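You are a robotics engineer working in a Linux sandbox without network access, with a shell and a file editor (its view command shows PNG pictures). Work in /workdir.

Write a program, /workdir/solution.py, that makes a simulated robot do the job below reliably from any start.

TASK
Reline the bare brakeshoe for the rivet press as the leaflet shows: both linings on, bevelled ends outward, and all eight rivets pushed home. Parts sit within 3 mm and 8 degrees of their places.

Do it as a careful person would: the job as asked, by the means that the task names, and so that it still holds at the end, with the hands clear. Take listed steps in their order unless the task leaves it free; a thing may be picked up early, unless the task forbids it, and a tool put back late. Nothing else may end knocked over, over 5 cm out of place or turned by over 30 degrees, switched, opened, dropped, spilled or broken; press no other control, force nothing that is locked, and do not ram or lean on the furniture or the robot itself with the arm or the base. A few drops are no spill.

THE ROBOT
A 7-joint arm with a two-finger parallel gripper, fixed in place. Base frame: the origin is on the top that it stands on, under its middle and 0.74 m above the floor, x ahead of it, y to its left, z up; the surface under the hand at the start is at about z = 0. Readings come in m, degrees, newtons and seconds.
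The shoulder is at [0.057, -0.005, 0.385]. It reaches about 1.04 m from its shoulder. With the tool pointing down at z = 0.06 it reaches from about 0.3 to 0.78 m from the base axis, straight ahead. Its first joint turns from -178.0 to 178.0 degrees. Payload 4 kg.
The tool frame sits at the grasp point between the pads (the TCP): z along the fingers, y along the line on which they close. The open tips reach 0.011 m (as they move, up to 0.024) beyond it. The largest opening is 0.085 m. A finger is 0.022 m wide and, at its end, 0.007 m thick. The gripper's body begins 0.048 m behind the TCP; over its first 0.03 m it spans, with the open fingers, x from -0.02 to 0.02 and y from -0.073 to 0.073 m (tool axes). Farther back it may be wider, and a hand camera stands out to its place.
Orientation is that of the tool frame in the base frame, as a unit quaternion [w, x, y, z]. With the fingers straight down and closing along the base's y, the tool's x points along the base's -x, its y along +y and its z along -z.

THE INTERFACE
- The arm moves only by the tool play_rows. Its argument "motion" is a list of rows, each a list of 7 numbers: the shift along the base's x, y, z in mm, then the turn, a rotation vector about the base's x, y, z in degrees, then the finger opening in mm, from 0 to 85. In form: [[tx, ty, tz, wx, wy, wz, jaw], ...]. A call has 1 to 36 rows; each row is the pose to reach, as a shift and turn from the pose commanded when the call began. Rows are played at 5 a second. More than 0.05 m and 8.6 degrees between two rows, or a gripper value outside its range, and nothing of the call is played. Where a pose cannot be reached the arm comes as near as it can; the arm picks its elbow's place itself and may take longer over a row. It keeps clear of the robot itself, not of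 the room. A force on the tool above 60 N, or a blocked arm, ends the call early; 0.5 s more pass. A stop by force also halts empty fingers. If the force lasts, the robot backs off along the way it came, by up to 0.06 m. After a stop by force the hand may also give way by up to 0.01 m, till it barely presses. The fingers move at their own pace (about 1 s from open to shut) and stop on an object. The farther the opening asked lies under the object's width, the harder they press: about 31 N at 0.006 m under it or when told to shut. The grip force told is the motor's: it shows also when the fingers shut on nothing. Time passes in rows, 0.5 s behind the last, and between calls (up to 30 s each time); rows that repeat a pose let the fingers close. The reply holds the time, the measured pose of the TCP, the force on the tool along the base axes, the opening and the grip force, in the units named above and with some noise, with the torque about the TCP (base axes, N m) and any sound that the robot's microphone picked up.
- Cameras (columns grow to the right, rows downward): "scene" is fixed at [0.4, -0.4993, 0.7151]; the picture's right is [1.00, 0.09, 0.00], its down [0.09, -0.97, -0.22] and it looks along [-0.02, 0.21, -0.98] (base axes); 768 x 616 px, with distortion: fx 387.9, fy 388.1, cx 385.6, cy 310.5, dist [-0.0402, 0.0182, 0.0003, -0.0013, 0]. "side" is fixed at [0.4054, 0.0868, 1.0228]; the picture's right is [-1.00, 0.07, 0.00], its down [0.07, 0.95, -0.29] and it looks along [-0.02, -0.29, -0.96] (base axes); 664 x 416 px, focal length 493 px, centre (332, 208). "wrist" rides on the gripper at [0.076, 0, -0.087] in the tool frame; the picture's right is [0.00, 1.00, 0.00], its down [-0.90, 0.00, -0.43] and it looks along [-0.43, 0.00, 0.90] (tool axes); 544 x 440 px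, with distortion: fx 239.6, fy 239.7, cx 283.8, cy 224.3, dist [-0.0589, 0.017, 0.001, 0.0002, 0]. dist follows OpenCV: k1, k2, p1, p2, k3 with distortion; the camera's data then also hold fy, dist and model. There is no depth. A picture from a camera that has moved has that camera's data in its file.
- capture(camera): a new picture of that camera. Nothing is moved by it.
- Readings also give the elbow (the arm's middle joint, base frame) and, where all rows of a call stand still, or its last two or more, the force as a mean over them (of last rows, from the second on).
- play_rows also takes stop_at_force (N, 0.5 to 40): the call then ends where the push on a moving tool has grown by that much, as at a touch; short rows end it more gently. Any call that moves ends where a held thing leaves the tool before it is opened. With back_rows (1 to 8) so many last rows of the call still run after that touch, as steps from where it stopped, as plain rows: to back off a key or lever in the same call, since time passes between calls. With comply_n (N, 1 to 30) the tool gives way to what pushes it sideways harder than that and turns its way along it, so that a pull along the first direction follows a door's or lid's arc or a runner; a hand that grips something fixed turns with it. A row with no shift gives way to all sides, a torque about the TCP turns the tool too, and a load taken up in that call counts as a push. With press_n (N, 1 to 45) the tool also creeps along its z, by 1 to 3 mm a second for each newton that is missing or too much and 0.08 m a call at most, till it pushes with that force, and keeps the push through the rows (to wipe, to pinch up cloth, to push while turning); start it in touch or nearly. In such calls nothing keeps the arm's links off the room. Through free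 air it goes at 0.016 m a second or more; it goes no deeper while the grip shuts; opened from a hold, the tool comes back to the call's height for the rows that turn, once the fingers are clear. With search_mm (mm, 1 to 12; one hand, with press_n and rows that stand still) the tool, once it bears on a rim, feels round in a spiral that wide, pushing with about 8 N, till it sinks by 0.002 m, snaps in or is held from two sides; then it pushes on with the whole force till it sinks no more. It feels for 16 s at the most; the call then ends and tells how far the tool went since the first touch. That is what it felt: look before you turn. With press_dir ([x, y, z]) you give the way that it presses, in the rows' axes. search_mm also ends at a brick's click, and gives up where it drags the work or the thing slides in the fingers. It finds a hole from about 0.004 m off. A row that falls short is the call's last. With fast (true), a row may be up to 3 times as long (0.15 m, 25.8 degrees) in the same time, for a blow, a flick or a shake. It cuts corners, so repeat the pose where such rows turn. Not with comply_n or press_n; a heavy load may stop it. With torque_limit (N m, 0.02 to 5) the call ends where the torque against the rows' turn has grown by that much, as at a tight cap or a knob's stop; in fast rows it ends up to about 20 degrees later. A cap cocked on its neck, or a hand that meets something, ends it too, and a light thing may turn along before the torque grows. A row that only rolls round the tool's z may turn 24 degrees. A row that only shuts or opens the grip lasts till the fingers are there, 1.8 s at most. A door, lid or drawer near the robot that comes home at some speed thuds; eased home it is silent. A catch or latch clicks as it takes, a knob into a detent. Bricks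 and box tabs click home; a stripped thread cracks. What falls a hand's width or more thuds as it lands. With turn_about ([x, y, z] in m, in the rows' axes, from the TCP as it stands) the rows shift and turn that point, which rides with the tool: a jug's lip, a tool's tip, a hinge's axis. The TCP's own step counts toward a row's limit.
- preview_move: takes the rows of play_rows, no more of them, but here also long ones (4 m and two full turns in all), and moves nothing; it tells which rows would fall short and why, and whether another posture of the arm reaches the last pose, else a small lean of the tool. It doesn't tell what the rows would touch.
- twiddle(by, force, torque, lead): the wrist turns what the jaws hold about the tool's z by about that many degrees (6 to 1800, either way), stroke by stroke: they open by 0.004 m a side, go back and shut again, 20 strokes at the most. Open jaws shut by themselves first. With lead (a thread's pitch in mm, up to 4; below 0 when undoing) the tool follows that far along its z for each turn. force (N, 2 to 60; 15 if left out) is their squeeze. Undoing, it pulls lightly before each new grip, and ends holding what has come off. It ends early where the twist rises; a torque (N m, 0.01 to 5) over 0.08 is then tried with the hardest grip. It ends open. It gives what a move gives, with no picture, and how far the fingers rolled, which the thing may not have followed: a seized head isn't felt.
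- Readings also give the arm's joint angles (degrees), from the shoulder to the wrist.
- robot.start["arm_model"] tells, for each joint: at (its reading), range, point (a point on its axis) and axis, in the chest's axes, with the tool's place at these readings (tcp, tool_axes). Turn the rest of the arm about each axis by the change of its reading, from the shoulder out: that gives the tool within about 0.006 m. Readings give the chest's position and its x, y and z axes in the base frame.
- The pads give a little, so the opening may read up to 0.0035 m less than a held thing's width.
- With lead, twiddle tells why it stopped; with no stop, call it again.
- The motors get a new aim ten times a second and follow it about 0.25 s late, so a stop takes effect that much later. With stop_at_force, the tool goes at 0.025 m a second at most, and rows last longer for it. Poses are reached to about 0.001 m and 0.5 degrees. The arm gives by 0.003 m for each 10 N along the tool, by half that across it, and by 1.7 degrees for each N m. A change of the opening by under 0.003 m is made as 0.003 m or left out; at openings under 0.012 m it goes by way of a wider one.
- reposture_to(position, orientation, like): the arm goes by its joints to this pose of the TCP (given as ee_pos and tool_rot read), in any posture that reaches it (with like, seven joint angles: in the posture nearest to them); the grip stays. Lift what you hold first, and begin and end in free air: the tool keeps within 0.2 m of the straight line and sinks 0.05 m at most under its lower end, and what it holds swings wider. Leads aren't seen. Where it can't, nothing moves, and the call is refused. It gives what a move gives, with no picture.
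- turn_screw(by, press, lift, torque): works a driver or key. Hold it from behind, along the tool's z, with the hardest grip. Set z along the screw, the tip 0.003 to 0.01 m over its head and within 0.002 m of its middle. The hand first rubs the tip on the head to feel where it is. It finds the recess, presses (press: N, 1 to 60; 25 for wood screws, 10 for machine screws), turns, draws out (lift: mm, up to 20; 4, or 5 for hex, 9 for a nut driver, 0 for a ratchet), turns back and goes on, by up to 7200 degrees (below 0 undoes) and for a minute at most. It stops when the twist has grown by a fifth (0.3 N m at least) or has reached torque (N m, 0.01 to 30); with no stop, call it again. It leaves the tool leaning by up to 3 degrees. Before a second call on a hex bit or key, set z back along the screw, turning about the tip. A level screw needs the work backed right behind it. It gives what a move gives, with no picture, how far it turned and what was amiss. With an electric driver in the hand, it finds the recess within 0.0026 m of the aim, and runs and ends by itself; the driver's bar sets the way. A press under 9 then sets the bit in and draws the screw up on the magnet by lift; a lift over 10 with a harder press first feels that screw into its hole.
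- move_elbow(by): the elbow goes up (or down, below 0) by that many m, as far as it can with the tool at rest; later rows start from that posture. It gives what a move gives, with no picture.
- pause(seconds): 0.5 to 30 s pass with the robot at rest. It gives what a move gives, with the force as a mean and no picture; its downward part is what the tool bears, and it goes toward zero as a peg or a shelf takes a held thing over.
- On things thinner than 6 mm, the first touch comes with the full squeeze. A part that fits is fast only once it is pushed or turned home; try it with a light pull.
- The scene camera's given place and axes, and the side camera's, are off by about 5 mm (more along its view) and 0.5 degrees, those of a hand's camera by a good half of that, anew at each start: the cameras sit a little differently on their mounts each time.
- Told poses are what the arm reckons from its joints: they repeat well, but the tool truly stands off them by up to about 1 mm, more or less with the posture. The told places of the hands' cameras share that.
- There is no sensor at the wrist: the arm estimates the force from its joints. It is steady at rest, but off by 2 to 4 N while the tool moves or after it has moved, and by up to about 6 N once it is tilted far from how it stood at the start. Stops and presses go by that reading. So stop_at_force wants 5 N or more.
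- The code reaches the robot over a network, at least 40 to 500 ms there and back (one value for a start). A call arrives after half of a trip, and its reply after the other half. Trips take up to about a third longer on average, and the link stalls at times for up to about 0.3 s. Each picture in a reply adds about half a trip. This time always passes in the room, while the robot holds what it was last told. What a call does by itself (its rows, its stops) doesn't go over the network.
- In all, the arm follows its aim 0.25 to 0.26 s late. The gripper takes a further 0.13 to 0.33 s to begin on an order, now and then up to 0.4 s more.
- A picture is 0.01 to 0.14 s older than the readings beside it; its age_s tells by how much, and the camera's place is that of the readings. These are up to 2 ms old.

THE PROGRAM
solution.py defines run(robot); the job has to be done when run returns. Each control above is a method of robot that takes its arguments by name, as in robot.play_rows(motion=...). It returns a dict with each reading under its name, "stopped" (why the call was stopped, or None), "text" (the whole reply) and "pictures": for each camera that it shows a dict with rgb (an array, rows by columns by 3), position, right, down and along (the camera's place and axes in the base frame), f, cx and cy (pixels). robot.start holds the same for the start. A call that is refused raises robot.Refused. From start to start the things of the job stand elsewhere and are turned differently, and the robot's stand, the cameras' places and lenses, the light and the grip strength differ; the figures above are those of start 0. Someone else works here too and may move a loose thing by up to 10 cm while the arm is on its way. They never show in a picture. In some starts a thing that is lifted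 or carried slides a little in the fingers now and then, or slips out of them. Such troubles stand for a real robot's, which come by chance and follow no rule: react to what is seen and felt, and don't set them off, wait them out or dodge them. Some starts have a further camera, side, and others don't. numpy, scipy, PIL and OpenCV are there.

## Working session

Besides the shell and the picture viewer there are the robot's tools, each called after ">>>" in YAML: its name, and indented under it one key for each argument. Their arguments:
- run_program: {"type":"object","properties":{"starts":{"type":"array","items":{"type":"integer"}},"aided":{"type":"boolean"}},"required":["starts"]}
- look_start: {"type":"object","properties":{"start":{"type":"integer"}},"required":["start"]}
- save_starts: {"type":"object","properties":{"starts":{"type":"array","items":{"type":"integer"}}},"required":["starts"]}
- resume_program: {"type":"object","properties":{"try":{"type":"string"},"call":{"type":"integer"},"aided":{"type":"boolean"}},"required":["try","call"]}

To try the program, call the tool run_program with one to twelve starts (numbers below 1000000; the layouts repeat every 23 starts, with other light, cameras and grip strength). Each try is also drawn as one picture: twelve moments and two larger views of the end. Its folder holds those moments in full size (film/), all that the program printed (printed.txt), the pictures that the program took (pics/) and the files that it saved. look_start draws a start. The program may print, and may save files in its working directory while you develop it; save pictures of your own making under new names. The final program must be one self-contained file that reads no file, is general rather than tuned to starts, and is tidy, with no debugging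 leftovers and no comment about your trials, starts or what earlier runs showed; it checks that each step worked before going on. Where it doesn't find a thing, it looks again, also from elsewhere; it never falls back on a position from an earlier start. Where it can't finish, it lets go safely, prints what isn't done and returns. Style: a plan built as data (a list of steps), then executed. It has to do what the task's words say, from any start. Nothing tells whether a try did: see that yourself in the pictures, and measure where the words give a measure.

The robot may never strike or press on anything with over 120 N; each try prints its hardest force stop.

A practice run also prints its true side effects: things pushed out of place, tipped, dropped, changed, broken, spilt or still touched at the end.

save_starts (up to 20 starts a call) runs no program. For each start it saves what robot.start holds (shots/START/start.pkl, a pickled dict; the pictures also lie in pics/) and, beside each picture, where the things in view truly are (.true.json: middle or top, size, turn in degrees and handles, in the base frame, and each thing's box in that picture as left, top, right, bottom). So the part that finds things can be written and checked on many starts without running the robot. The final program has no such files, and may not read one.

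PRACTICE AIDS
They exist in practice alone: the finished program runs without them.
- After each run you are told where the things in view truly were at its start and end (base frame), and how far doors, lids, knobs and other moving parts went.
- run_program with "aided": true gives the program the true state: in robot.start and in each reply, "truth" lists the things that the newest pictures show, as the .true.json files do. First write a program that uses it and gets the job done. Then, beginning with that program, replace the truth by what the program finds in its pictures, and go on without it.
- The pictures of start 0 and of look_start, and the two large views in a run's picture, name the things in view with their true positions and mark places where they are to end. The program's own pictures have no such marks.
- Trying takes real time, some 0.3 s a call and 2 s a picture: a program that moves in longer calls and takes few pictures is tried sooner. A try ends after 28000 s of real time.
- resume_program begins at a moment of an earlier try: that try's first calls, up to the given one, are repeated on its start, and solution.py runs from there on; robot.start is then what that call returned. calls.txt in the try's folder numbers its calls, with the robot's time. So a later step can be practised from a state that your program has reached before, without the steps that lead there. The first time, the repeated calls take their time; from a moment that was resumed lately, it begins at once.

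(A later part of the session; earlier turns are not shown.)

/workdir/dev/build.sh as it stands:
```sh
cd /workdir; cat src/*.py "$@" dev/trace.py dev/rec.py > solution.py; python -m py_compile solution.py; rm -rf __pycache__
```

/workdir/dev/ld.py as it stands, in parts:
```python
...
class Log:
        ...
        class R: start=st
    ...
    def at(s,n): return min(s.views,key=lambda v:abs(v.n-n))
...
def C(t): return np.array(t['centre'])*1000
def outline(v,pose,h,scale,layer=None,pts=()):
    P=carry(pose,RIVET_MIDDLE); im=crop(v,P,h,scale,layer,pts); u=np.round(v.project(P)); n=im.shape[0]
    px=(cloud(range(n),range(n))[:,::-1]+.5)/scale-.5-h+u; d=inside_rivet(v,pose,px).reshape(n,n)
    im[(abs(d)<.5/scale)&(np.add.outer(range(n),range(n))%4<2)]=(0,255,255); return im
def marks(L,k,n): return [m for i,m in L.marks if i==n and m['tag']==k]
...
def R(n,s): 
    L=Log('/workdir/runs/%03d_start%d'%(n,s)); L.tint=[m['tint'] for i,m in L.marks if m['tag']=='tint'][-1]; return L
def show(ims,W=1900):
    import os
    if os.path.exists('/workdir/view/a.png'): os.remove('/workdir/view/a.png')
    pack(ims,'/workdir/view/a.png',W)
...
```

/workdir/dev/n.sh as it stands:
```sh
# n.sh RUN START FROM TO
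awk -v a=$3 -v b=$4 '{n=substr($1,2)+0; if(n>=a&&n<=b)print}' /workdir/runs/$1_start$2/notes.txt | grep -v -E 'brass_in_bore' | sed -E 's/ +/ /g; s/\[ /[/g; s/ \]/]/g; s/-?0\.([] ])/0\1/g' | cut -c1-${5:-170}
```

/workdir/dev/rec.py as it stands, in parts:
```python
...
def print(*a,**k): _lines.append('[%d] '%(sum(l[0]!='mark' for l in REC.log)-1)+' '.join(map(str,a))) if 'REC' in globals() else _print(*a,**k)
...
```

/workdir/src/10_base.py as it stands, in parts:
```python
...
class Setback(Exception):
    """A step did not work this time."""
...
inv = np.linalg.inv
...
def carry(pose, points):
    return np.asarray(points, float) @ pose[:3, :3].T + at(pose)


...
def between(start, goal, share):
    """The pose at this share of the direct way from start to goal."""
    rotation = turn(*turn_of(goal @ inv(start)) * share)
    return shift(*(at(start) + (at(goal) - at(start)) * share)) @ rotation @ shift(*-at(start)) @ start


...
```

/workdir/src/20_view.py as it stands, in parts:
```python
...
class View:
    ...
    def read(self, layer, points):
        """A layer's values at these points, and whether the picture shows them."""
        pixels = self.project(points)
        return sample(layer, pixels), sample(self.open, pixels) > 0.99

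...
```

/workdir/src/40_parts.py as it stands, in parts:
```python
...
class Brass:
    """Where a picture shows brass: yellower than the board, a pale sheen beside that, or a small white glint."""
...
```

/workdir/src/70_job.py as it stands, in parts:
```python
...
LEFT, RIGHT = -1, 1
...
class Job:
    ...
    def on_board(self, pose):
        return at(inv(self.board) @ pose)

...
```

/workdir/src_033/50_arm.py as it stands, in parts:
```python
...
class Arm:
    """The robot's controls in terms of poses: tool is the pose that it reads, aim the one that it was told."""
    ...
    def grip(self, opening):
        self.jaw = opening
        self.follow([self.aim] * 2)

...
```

>>> run_program:
  starts: [100,5053,5059,5087,5003,5030]
  aided: true

```text
start 100: the program ran to its end; ended at 2292 s after 1042 calls; force stops 0; side effects: none; picture: runs/034_start100/film.png
truly, at the start (base frame, m): brake lining middle [0.213, 0.626, 0.023], turned 30.0 degrees; lining rivet middle [0.401, 0.619, 0.024], turned -51.0 degrees; lining rivet middle [0.305, 0.68, 0.024], turned 93.0 degrees; lining rivet middle [0.443, 0.663, 0.024], turned 85.0 degrees; lining rivet middle [0.351, 0.669, 0.024], turned 58.0 degrees; brake lining middle [0.236, 0.098, 0.023], turned 93.0 degrees; lining rivet middle [0.387, 0.067, 0.024], turned 99.0 degrees; lining rivet middle [0.454, 0.019, 0.012], turned -20.0 degrees; lining rivet middle [0.363, -0.016, 0.024], turned 150.0 degrees; lining rivet middle [0.319, -0.002, 0.024], turned 149.0 degrees; lining leaflet middle [0.576, 0.338, 0.133], turned -89.0 degrees; lining board middle [0.305, 0.33, 0.011], turned -90.0 degrees; bare brakeshoe middle [0.265, 0.33, 0.054], turned -90.0 degrees
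truly, at the end (base frame, m): brake lining middle [0.264, 0.393, 0.081], turned 90.0 degrees; lining rivet middle [0.25, 0.42, 0.064], turned 151.0 degrees; lining rivet middle [0.28, 0.42, 0.064], turned 171.0 degrees; lining rivet middle [0.28, 0.363, 0.088], turned 124.0 degrees; lining rivet middle [0.25, 0.363, 0.088], turned 33.0 degrees; brake lining middle [0.265, 0.267, 0.081], turned -90.0 degrees; lining rivet middle [0.28, 0.241, 0.064], turned -77.0 degrees; lining rivet middle [0.25, 0.241, 0.064], turned -129.0 degrees; lining rivet middle [0.25, 0.298, 0.088], turned 107.0 degrees; lining rivet middle [0.28, 0.297, 0.088], turned -56.0 degrees; lining leaflet middle [0.576, 0.338, 0.133], turned -89.0 degrees; lining board middle [0.305, 0.33, 0.011], turned -90.0 degrees; bare brakeshoe middle [0.265, 0.33, 0.054], turned -90.0 degrees

start 5053: the program ran to its end; ended at 2071 s after 1029 calls; force stops 0; side effects: none; picture: runs/034_start5053/film.png
truly, at the start (base frame, m): brake lining middle [0.133, 0.713, 0.017], turned 162.0 degrees; lining rivet middle [0.307, 0.693, 0.024], turned 127.0 degrees; lining rivet middle [0.4, 0.746, 0.012], turned 139.0 degrees; lining rivet middle [0.231, 0.711, 0.024], turned -113.0 degrees; lining rivet middle [0.233, 0.68, 0.024], turned -155.0 degrees; brake lining middle [0.18, 0.166, 0.023], turned -90.0 degrees; lining rivet middle [0.377, 0.104, 0.024], turned -155.0 degrees; lining rivet middle [0.306, 0.065, 0.012], turned -130.0 degrees; lining rivet middle [0.33, 0.168, 0.024], turned -103.0 degrees; lining rivet middle [0.269, 0.12, 0.024], turned 143.0 degrees; bare brakeshoe middle [0.215, 0.43, 0.054], turned -90.0 degrees; lining board middle [0.255, 0.43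, 0.011], turned -90.0 degrees
truly, at the end (base frame, m): brake lining middle [0.215, 0.494, 0.081], turned 90.0 degrees; lining rivet middle [0.23, 0.52, 0.064], turned 76.0 degrees; lining rivet middle [0.23, 0.463, 0.088], turned 77.0 degrees; lining rivet middle [0.23, 0.341, 0.064], turned -10.0 degrees; lining rivet middle [0.2, 0.398, 0.088], turned -88.0 degrees; brake lining middle [0.215, 0.368, 0.081], turned -90.0 degrees; lining rivet middle [0.2, 0.341, 0.064], turned 165.0 degrees; lining rivet middle [0.23, 0.398, 0.088], turned -124.0 degrees; lining rivet middle [0.2, 0.52, 0.064], turned 151.0 degrees; lining rivet middle [0.2, 0.463, 0.088], turned -147.0 degrees; bare brakeshoe middle [0.215, 0.43, 0.054], turned -90.0 degrees; lining board middle [0.255, 0.43, 0.011], turned -90.0 degrees

start 5059: the program ran to its end; ended at 2748 s after 1206 calls; force stops 0; side effects: none; picture: runs/034_start5059/film.png
truly, at the start (base frame, m): brake lining middle [0.561, 0.284, 0.021], turned 69.0 degrees; lining rivet middle [0.639, 0.076, 0.024], turned 58.0 degrees; lining rivet middle [0.737, 0.155, 0.024], turned -116.0 degrees; lining rivet middle [0.708, 0.142, 0.024], turned -73.0 degrees; lining rivet middle [0.634, 0.155, 0.024], turned 91.0 degrees; brake lining middle [0.174, -0.152, 0.023], turned -135.0 degrees; lining rivet middle [0.268, -0.247, 0.024], turned -124.0 degrees; lining rivet middle [0.279, -0.281, 0.024], turned 175.0 degrees; lining rivet middle [0.135, -0.254, 0.012], turned -154.0 degrees; lining rivet middle [0.174, -0.259, 0.024], turned -70.0 degrees; lining leaflet middle [0.556, -0.242, 0.133], turned -135.0 degrees; bare brakeshoe middle [0.385, 0.011, 0.054], turned -135.0 degrees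; lining board middle [0.414, -0.018, 0.011], turned -135.0 degrees
truly, at the end (base frame, m): brake lining middle [0.43, 0.055, 0.081], turned 45.0 degrees; lining rivet middle [0.398, 0.044, 0.088], turned -124.0 degrees; lining rivet middle [0.419, 0.023, 0.088], turned 68.0 degrees; lining rivet middle [0.459, 0.063, 0.064], turned 32.0 degrees; lining rivet middle [0.438, 0.084, 0.064], turned 126.0 degrees; brake lining middle [0.341, -0.034, 0.081], turned -135.0 degrees; lining rivet middle [0.373, -0.023, 0.088], turned 57.0 degrees; lining rivet middle [0.352, -0.002, 0.088], turned -78.0 degrees; lining rivet middle [0.311, -0.042, 0.064], turned 23.0 degrees; lining rivet middle [0.333, -0.063, 0.064], turned -16.0 degrees; lining leaflet middle [0.556, -0.242, 0.133], turned -135.0 degrees; bare brakeshoe middle [0.385, 0.011, 0.054], turned -135.0 degrees; lining board middle [0.414, -0.018, 0.011], turned -135.0 degrees

start 5087: the program ran to its end; ended at 2387 s after 1108 calls; force stops 0; side effects: none; picture: runs/034_start5087/film.png
truly, at the start (base frame, m): brake lining middle [0.139, 0.443, 0.017], turned 51.0 degrees; lining rivet middle [0.295, 0.675, 0.024], turned -86.0 degrees; lining rivet middle [0.46, 0.673, 0.005], turned 98.0 degrees; lining rivet middle [0.355, 0.661, 0.024], turned 10.0 degrees; lining rivet middle [0.283, 0.635, 0.024], turned -118.0 degrees; brake lining middle [0.23, 0.066, 0.023], turned -90.0 degrees; lining rivet middle [0.452, 0.005, 0.012], turned -60.0 degrees; lining rivet middle [0.329, 0.107, 0.024], turned 51.0 degrees; lining rivet middle [0.441, 0.098, 0.024], turned -108.0 degrees; lining rivet middle [0.358, -0.039, 0.012], turned 39.0 degrees; bare brakeshoe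 middle [0.265, 0.33, 0.054], turned -90.0 degrees; lining board middle [0.305, 0.33, 0.011], turned -90.0 degrees; lining leaflet middle [0.576, 0.329, 0.133], turned -89.0 degrees
truly, at the end (base frame, m): brake lining middle [0.264, 0.394, 0.081], turned 90.0 degrees; lining rivet middle [0.28, 0.363, 0.088], turned 11.0 degrees; lining rivet middle [0.28, 0.241, 0.064], turned -77.0 degrees; lining rivet middle [0.25, 0.363, 0.088], turned -80.0 degrees; lining rivet middle [0.25, 0.42, 0.064], turned 104.0 degrees; brake lining middle [0.265, 0.267, 0.081], turned -90.0 degrees; lining rivet middle [0.28, 0.298, 0.088], turned -104.0 degrees; lining rivet middle [0.25, 0.298, 0.088], turned -167.0 degrees; lining rivet middle [0.28, 0.42, 0.064], turned 9.0 degrees; lining rivet middle [0.25, 0.241, 0.064], turned 129.0 degrees; bare brakeshoe middle [0.265, 0.33, 0.054], turned -90.0 degrees; lining board middle [0.305, 0.33, 0.011], turned -90.0 degrees; lining leaflet middle [0.576, 0.329, 0.133], turned -89.0 degrees

start 5003: the program ran to its end; ended at 2029 s after 944 calls; force stops 0; side effects: none; picture: runs/034_start5003/film.png
truly, at the start (base frame, m): brake lining middle [0.153, 0.561, 0.017], turned 117.0 degrees; lining rivet middle [0.379, 0.602, 0.024], turned 141.0 degrees; lining rivet middle [0.272, 0.603, 0.024], turned -152.0 degrees; lining rivet middle [0.357, 0.651, 0.005], turned 169.0 degrees; lining rivet middle [0.334, 0.603, 0.024], turned 145.0 degrees; brake lining middle [0.23, 0.016, 0.023], turned -90.0 degrees; lining rivet middle [0.405, 0.039, 0.024], turned -47.0 degrees; lining rivet middle [0.335, 0.021, 0.024], turned 158.0 degrees; lining rivet middle [0.404, -0.057, 0.024], turned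 146.0 degrees; lining rivet middle [0.331, -0.07, 0.024], turned -178.0 degrees; lining leaflet middle [0.567, 0.293, 0.133], turned -90.0 degrees; bare brakeshoe middle [0.265, 0.28, 0.054], turned -90.0 degrees; lining board middle [0.305, 0.28, 0.011], turned -90.0 degrees
truly, at the end (base frame, m): brake lining middle [0.265, 0.343, 0.081], turned 90.0 degrees; lining rivet middle [0.28, 0.37, 0.064], turned -9.0 degrees; lining rivet middle [0.25, 0.37, 0.064], turned 103.0 degrees; lining rivet middle [0.28, 0.313, 0.088], turned -124.0 degrees; brake lining middle [0.265, 0.217, 0.081], turned -90.0 degrees; lining rivet middle [0.25, 0.191, 0.064], turned -129.0 degrees; lining rivet middle [0.28, 0.191, 0.064], turned 9.0 degrees; lining rivet middle [0.28, 0.248, 0.088], turned -146.0 degrees; lining rivet middle [0.25, 0.248, 0.088], turned 101.0 degrees; lining leaflet middle [0.567, 0.293, 0.133], turned -90.0 degrees; bare brakeshoe middle [0.265, 0.28, 0.054], turned -90.0 degrees; lining board middle [0.305, 0.28, 0.011], turned -90.0 degrees

start 5030: the program ran to its end; ended at 2270 s after 1084 calls; force stops 0; side effects: none; picture: runs/034_start5030/film.png
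truly, at the start (base frame, m): brake lining middle [0.133, 0.713, 0.017], turned 162.0 degrees; lining rivet middle [0.307, 0.693, 0.024], turned 127.0 degrees; lining rivet middle [0.4, 0.746, 0.012], turned 139.0 degrees; lining rivet middle [0.231, 0.711, 0.024], turned -113.0 degrees; lining rivet middle [0.233, 0.68, 0.024], turned -155.0 degrees; brake lining middle [0.18, 0.166, 0.023], turned -90.0 degrees; lining rivet middle [0.377, 0.104, 0.024], turned -155.0 degrees; lining rivet middle [0.306, 0.065, 0.012], turned -130.0 degrees; lining rivet middle [0.33, 0.168, 0.024], turned -103.0 degrees; lining rivet middle [0.269, 0.12, 0.024], turned 143.0 degrees; lining leaflet middle [0.53, 0.569, 0.133], turned -90.0 degrees; lining board middle [0.255, 0.43, 0.011], turned -90.0 degrees; bare brakeshoe middle [0.215, 0.43, 0.054], turned -90.0 degrees
truly, at the end (base frame, m): brake lining middle [0.214, 0.493, 0.081], turned 90.0 degrees; lining rivet middle [0.2, 0.463, 0.088], turned 124.0 degrees; lining rivet middle [0.23, 0.463, 0.088], turned 101.0 degrees; lining rivet middle [0.2, 0.52, 0.064], turned 151.0 degrees; lining rivet middle [0.23, 0.52, 0.064], turned 103.0 degrees; brake lining middle [0.215, 0.367, 0.081], turned -90.0 degrees; lining rivet middle [0.23, 0.341, 0.064], turned 128.0 degrees; lining rivet middle [0.2, 0.398, 0.088], turned 167.0 degrees; lining rivet middle [0.23, 0.398, 0.088], turned -102.0 degrees; lining rivet middle [0.2, 0.341, 0.064], turned 151.0 degrees; lining leaflet middle [0.53, 0.569, 0.133], turned -90.0 degrees; lining board middle [0.255, 0.43, 0.011], turned -90.0 degrees; bare brakeshoe middle [0.215, 0.43, 0.054], turned -90.0 degrees
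```

```bash
cd /workdir; cp -r src src_034; OMP_NUM_THREADS=1 python dev/s.py 034 | grep -v DROPPED | cut -c1-140
```

```text
--- start100 feels 11111111 unwinds 1 relays 12 misfit ['0.36', '0.76', '0.48', '0.71', '0.67', '0.22', '0.25', '0.31']
    [750] insert rivet 2 right: the rivet is not where it was
    [918] insert rivet 4 right: the rivet is not where it was
    [1042] The shoe is relined.
    truth: rivets [1.2, 1.4, 1.2, 1.4, 1.2, 0.4, 0.6, 0.4] max force 9.0
--- start5003 feels 11111111 unwinds 9 relays 12 misfit ['0.45', '0.51', '0.29', '0.37', '0.83', '0.28', '0.63', '0.38']
    [944] The shoe is relined.
    truth: rivets [1.2, 1.4, 1.2, 1.4, 0.6, 0.4, 0.6, 0.4] max force 4.0
--- start5030 feels 11111111 unwinds 4 relays 15 misfit ['0.74', '0.65', '0.46', '0.61', '0.61', '0.44', '0.66', '0.76']
    [576] insert rivet 3 left: the rivet is not where it was
    [1084] The shoe is relined.
    truth: rivets [1.2, 1.4, 1.2, 1.4, 0.6, 0.4, 0.6, 0.4] max force 10.0
--- start5053 feels 511111111 unwinds 3 relays 11 misfit ['0.50', '0.48', '0.38', '0.45', '0.43', '0.42', '0.70', '0.42']
    [494] insert rivet 1 left: the rivet has shifted in the fingers
    [770] insert rivet 1 right: the fingers met something beside the rivet
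    [1029] The shoe is relined.
    truth: rivets [1.2, 1.4, 1.2, 1.4, 0.6, 0.4, 0.6, 0.4] max force 8.0
--- start5059 feels 11111111 unwinds 6 relays 12 misfit ['0.18', '0.28', '0.39', '0.29', '0.38', '0.77', '0.70', '0.68']
    [463] insert rivet 1 left: the fingers met something beside the rivet
    [565] insert rivet 2 left: the rivet is not where it was
    [585] insert rivet 2 left: the rivet is not where it was
    [604] insert rivet 2 left: the rivet is not where it was
    [888] insert rivet 2 right: the rivet has shifted in the fingers
    [951] insert rivet 3 right: the rivet is not where it was
    [987] insert rivet 3 right: the rivet is not where it was
    [1205] The shoe is relined.
    truth: rivets [1.2, 0.7, 1.0, 1.0, 1.0, 1.2, 1.2, 0.7] max force 5.0
--- start5087 feels 11111111 unwinds 19 relays 13 misfit ['0.21', '0.26', '0.24', '0.28', '1.00', '0.47', '0.27', '0.28']
    [399]   !! play_rows 753.4 None ["out of reach, approached as far as the arm can: row 2 (row 2: the arm would meet the robot's body; sho
    [400] insert rivet 1 left: the arm fell short
    [595]   !! play_rows 1241.8 None ["out of reach, approached as far as the arm can: row 3 (row 3: the arm would meet the robot's body; sh
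    [596] insert rivet 3 left: the arm fell short
    [753] insert rivet 1 right: the rivet is not where it was
    [949] insert rivet 4 right: the rivet is not where it was
    [1097] The shoe is relined.
    truth: rivets [1.2, 1.4, 1.2, 1.4, 0.6, 0.4, 0.6, 0.4] max force 7.0
```

```bash
cd /workdir && for a in "100 750" "100 918" "5030 576" "5059 565" "5059 585" "5059 604" "5059 951" "5059 987" "5087 753" "5087 949"; do set -- $a; sh dev/n.sh 034 $1 $(($2-9)) $2 130 | grep -E "choose|refit" | tail -2; done; sh dev/n.sh 034 5053 420 495 130 | grep -v -E "travel>|>grip|confirm|survey" | head -40
cat > dev/t56.py <<'E'
# t56.py run start/n ...: close views with the fitted rivet
exec(open('/workdir/dev/ld.py').read())
ims=[]; cache={}
for a in sys.argv[2:]:
    s,n=map(int,a.split('/')); L=cache.get(s) or cache.setdefault(s,R(int(sys.argv[1]),s)); v=L.at(n); m=marks(L,'riv',v.n)[-1]
    ims+=[outline(v,m['guess'],45,2),outline(v,m['pose'],45,2,Brass(v,L.tint).share*200*v.open+55*v.open)]
show(ims,1470)
E
OMP_NUM_THREADS=1 python dev/t56.py 34 100/750 100/918 5030/576 5059/{565,585,604,951,987} 5087/{753,949} 5053/494 5059/888
```

```text
[746] fetch>choose rivet at [166.5 13.6 18.1] tilt 88 cost 26.9 lam 88 w12 stop (array([8. , 112. , 18.2]), np.float64(81.0)) j [3
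[750] refit>fit_rivet [0 -0.1 0.4] [7.4 0 0] gain 272 sup -0.02
[914] fetch>choose rivet at [180.9 10.8 18.2] tilt 81 cost 26.5 lam 81 w12 stop (array([8. , 112. , 18.2]), np.float64(81.0)) j [3
[918] refit>fit_rivet [0 0 -0.1] [0.1 0 0] gain -433 sup -1.00
[573] fetch>choose rivet at [-218.1 -16.6 18.1] tilt 85 cost 25.6 lam 85 w12 stop (array([8. , 112. , 18.2]), np.float64(81.0)) j 
[576] refit>fit_rivet [0 -1.3 -0.9] [-2.6 0 0] gain 182 sup 0.13
[561] fetch>choose rivet at [-201.5 -20.1 18.2] tilt 81 cost 23.8 lam -51 w12 stop (array([-70 , 112. , 33.5]), np.float64(0.0)) j
[565] refit>fit_rivet [0 -1.6 -0.8] [0.5 0 0] gain 365 sup -0.49
[582] fetch>choose rivet at [-205. -21.4 18.2] tilt 82 cost 28.2 lam 82 w5 stop (array([8. , 112. , 18.2]), np.float64(81.0)) j [1
[585] refit>fit_rivet [0 -0.5 -1.1] [1.8 0 0] gain 402 sup 0.21
[601] fetch>choose rivet at [-204.9 -21.9 18.2] tilt 80 cost 29.3 lam 80 w5 stop (array([8. , 112. , 18.2]), np.float64(81.0)) j [
[604] refit>fit_rivet [0 -0.5 -1.4] [1. 0 0] gain 406 sup 0.23
[948] fetch>choose rivet at [182.9 -23.1 18.1] tilt 87 cost 29.5 lam 72 w12 stop (array([8. , 112. , 18.2]), np.float64(81.0)) j [
[951] refit>fit_rivet [0 3.6 -0.4] [-23. 0 0] gain 314 sup 0.06
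[983] fetch>choose rivet at [186.2 -21.7 19.1] tilt 76 cost 32.5 lam 94 w22 stop (array([-8. , 112. , 18.2]), np.float64(81.0)) j 
[987] refit>fit_rivet [0 0.8 0.7] [0.3 0 0] gain 405 sup -0.11
[749] fetch>choose rivet at [320.4 183.9 28.8] tilt 41 cost 10.1 lam 28 w12 stop (array([-70 , 112. , 33.5]), np.float64(0.0)) j [
[753] refit>fit_rivet [-8. -0.1 0] [0 0 0] gain 138 sup 0.31
[946] fetch>choose rivet at [-331.3 200.2 12.4] tilt 59 cost 32.8 lam 79 w19 stop (array([-8. , 112. , 18.2]), np.float64(81.0)) j
[949] refit>fit_rivet [0 -0.5 -0.1] [21.1 0 0] gain -157 sup -0.77
[427] untwist>unwind [64. 14. -2. 132. 1. 12. 116.]
[429] check_side>find_linings ['[-0.3 0.4 0.1] [0 -0.1 0]']
[429] check_side>misfit 0.43 0.11
[429] == STEP drop rivet 4 right t=772
[430] == STEP insert rivet 1 left t=772
[431] fetch>choose rivet at [46.6 -17.9 108.] tilt 48 cost 11.8 lam 33 w12 stop (array([0 , 112. , 33.5]), np.float64(0.0)) j [69.
[434] refit>fit_rivet [0 0 0.6] [-0.5 0 0] gain 304 sup 0.60
[436] pick_up>touch False left 0.1
[438] pick_up>touch False left 0.1
[441] inspect_load>refit_held [2.5 -0.1 0] [0.9 0 0] True
[443] lower>touch True left 5.7
[458] fetch>choose rivet at [-5. 114.3 33.5] tilt 0 cost 2.2 lam 22 w12 stop None j [65. 66. 0 68. 12. 66. 24.]
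[461] refit>fit_rivet [-0.2 -0.4 0] [0 0 0] gain 365 sup 0.95
[463] pick_up>touch False left 0.1
[465] pick_up>touch False left 0.1
[468] inspect_load>refit_held [1.3 0 0] [1.2 0 0] True
[470] insert_rivet>touch True left 16.0
[473] inspect_load>refit_held [-0.1 0 0] [0 0 0] True
[475] insert_rivet>touch True left 17.1
[478] inspect_load>refit_held [0 0 0] [0.1 0 0] True
[480] insert_rivet>touch True left 10.6
[483] inspect_load>refit_held [0 0 0] [0.7 0 0] True
[485] insert_rivet>touch True left 9.3
[488] inspect_load>refit_held [-1.5 0 0] [0.3 0 0] True
[490] insert_rivet>touch True left 9.6
[494] inspect_load>refit_held [0.2 0.1 0] [-1.2 0 0] False
[494] insert rivet 1 left: the rivet has shifted in the fingersbash:  9299 Killed                     OMP_NUM_THREADS=1 python dev/t56.py 34 100/750 100/918 5030/576 5059/{565,585,604,951,987} 5087/{753,949} 5053/494 5059/888
```

View /workdir/view/a.png

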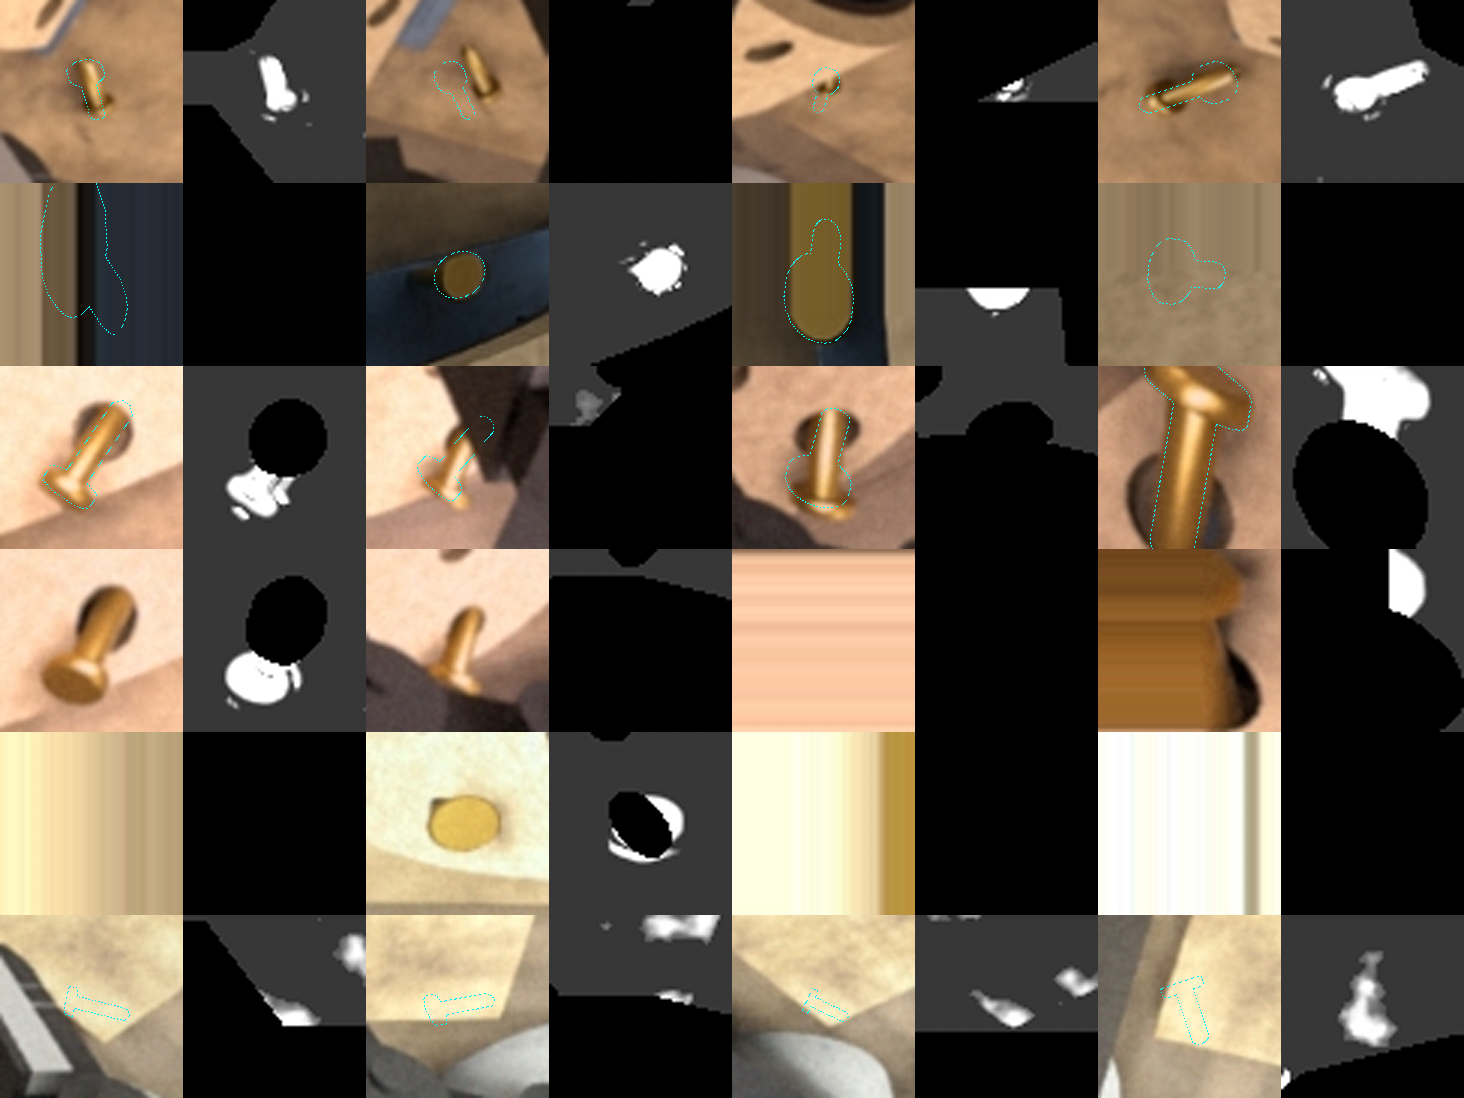

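```bash
cd /workdir && sed -i 's/L=cache.get(s) or cache.setdefault(s,R(int(sys.argv\[1\]),s));/L=cache.get(s); cache.clear(); L=cache[s]=L or R(int(sys.argv[1]),s);/' dev/t56.py && OMP_NUM_THREADS=1 python dev/t56.py 34 100/750 100/918 5030/576 5059/{565,585,604,951,987,888} 5087/{753,949} 5053/494 && echo ok; free -g | head -2
```

```text
ok
               total        used        free      shared  buff/cache   available
Mem:               3           0           2           0           0           3
```

View /workdir/view/a.png

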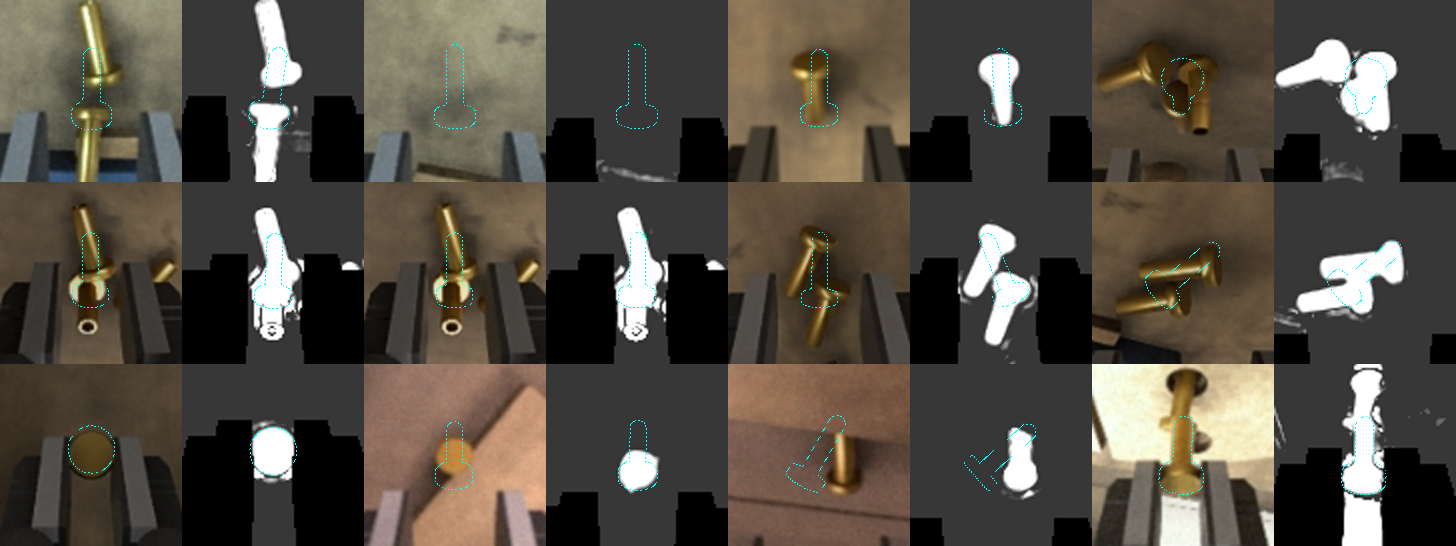

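```bash
cd /workdir && cat > dev/t57.py <<'E'
exec(open('/workdir/dev/ld.py').read())
import re
for d in sorted(glob.glob('runs/0[123]*')):
    try: N=open(d+'/notes.txt').read().split('\n')
    except Exception: continue
    S=[l for l in N if re.match(r'\[\d+\] lay lining.*(left the tool|not in the fingers)',l)]
    if not S: continue
    log=pickle.load(open(d+'/log.pkl','rb')); cs=[c for c in log if c[0]!='mark']; B=inv([c[1]['board'] for c in log if c[0]=='mark' and c[1]['tag']=='cal'][0])
    for l in S:
        n=int(re.match(r'\[(\d+)\]',l).group(1)); T={tuple(t['centre']):t for c in cs[n+1:n+22] for t in c[2].get('truth') or [] if 'brake lining' in t['name'] and c[0]=='capture'}
        print(d[5:],n,carry(B,np.array(cs[n][2]['ee_pos'])*1000).round(),[(carry(B,C(t)).round().astype(int).tolist(),t['tilt']) for t in T.values()][:3])
E
OMP_NUM_THREADS=1 python dev/t57.py
```

```text
011_start3 192 [ 52. -66. 142.] [([-64, 0, 82], 23), ([82, -102, 22], 11)]
012_start8 56 [-77.   0. 118.] [([-64, -5, 81], 23), ([231, -29, 24], 0)]
014_start27 226 [ 53.  -0. 129.] [([-64, 0, 81], 23), ([263, -35, 23], 0)]
024_start46 55 [-223. -106.  114.] [([-235, -106, 17], 6), ([264, -36, 23], 0)]
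024_start46 80 [-72.  85. 159.] [([-50, 87, 23], 0), ([264, -36, 23], 0)]
024_start46 109 [-50.  93.  69.] [([-51, 90, 23], 0), ([264, -36, 23], 0)]
024_start46 275 [263. -36.  78.] [([-63, 0, 81], 23), ([264, -36, 23], 0)]
025_start59 217 [327. -23. 135.] [([-64, 1, 81], 23), ([243, -36, 23], 0)]
025_start72 56 [-219.  -13.  116.] [([-229, -7, 23], 0), ([264, -36, 23], 0)]
033_start5021 117 [ 61. -65. 145.] [([-63, 0, 81], 23), ([169, -115, 19], 164)]
```

```bash
cd /workdir && cat > dev/ldrops.py <<'E'

# ---- development: let linings fall on their way
import random as _random
_rng=None; _left={LEFT:4,RIGHT:4}; _go=Arm.go; _job=[]; _fetch=Job.fetch; _plan=[None]
def fetch(s,kind,side,goal):
    global _rng
    _rng=_rng or _random.Random(int(abs(at(s.board)[0]*1000))); _job[:]=[s]; _plan[0]=None; s.failed.clear() if _left.pop('x',0) else None
    _fetch(s,kind,side,goal)
    if kind is Lining and _left[side]: _left[side]-=1; _plan[0]=_rng.choice((0,1,1))
Job.fetch=fetch
def go(s,poses):
    if _plan[0] is not None and _job[0].held:
        if _plan[0]==0 or at(inv(_job[0].board)@poses[-1])[1]**2<900:
            _plan[0]=None; k=_rng.randrange(len(poses)//2,len(poses)); _go(s,poses[:k]+[between(([s.aim]+poses)[k],poses[k],_rng.random())])
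            s.grip(80); _left['x']=1; print('DROPPED 0',_job[0].on_board(s.tool)); raise Setback('test drop')
        _plan[0]-=1
    _go(s,poses)
Arm.go=go
PLAN=[s for s in PLAN if s.bore is None]
SEARCH_AREAS=SEARCH_AREAS[:6]
_choose=Job.choose
def choose(s,*a):
    try: return _choose(s,*a)
    except Setback as e:
        if 'within reach' in str(e): raise RuntimeError(e)
        raise
Job.choose=choose
E
sh dev/build.sh dev/ldrops.py
```

```text
(no output)
```

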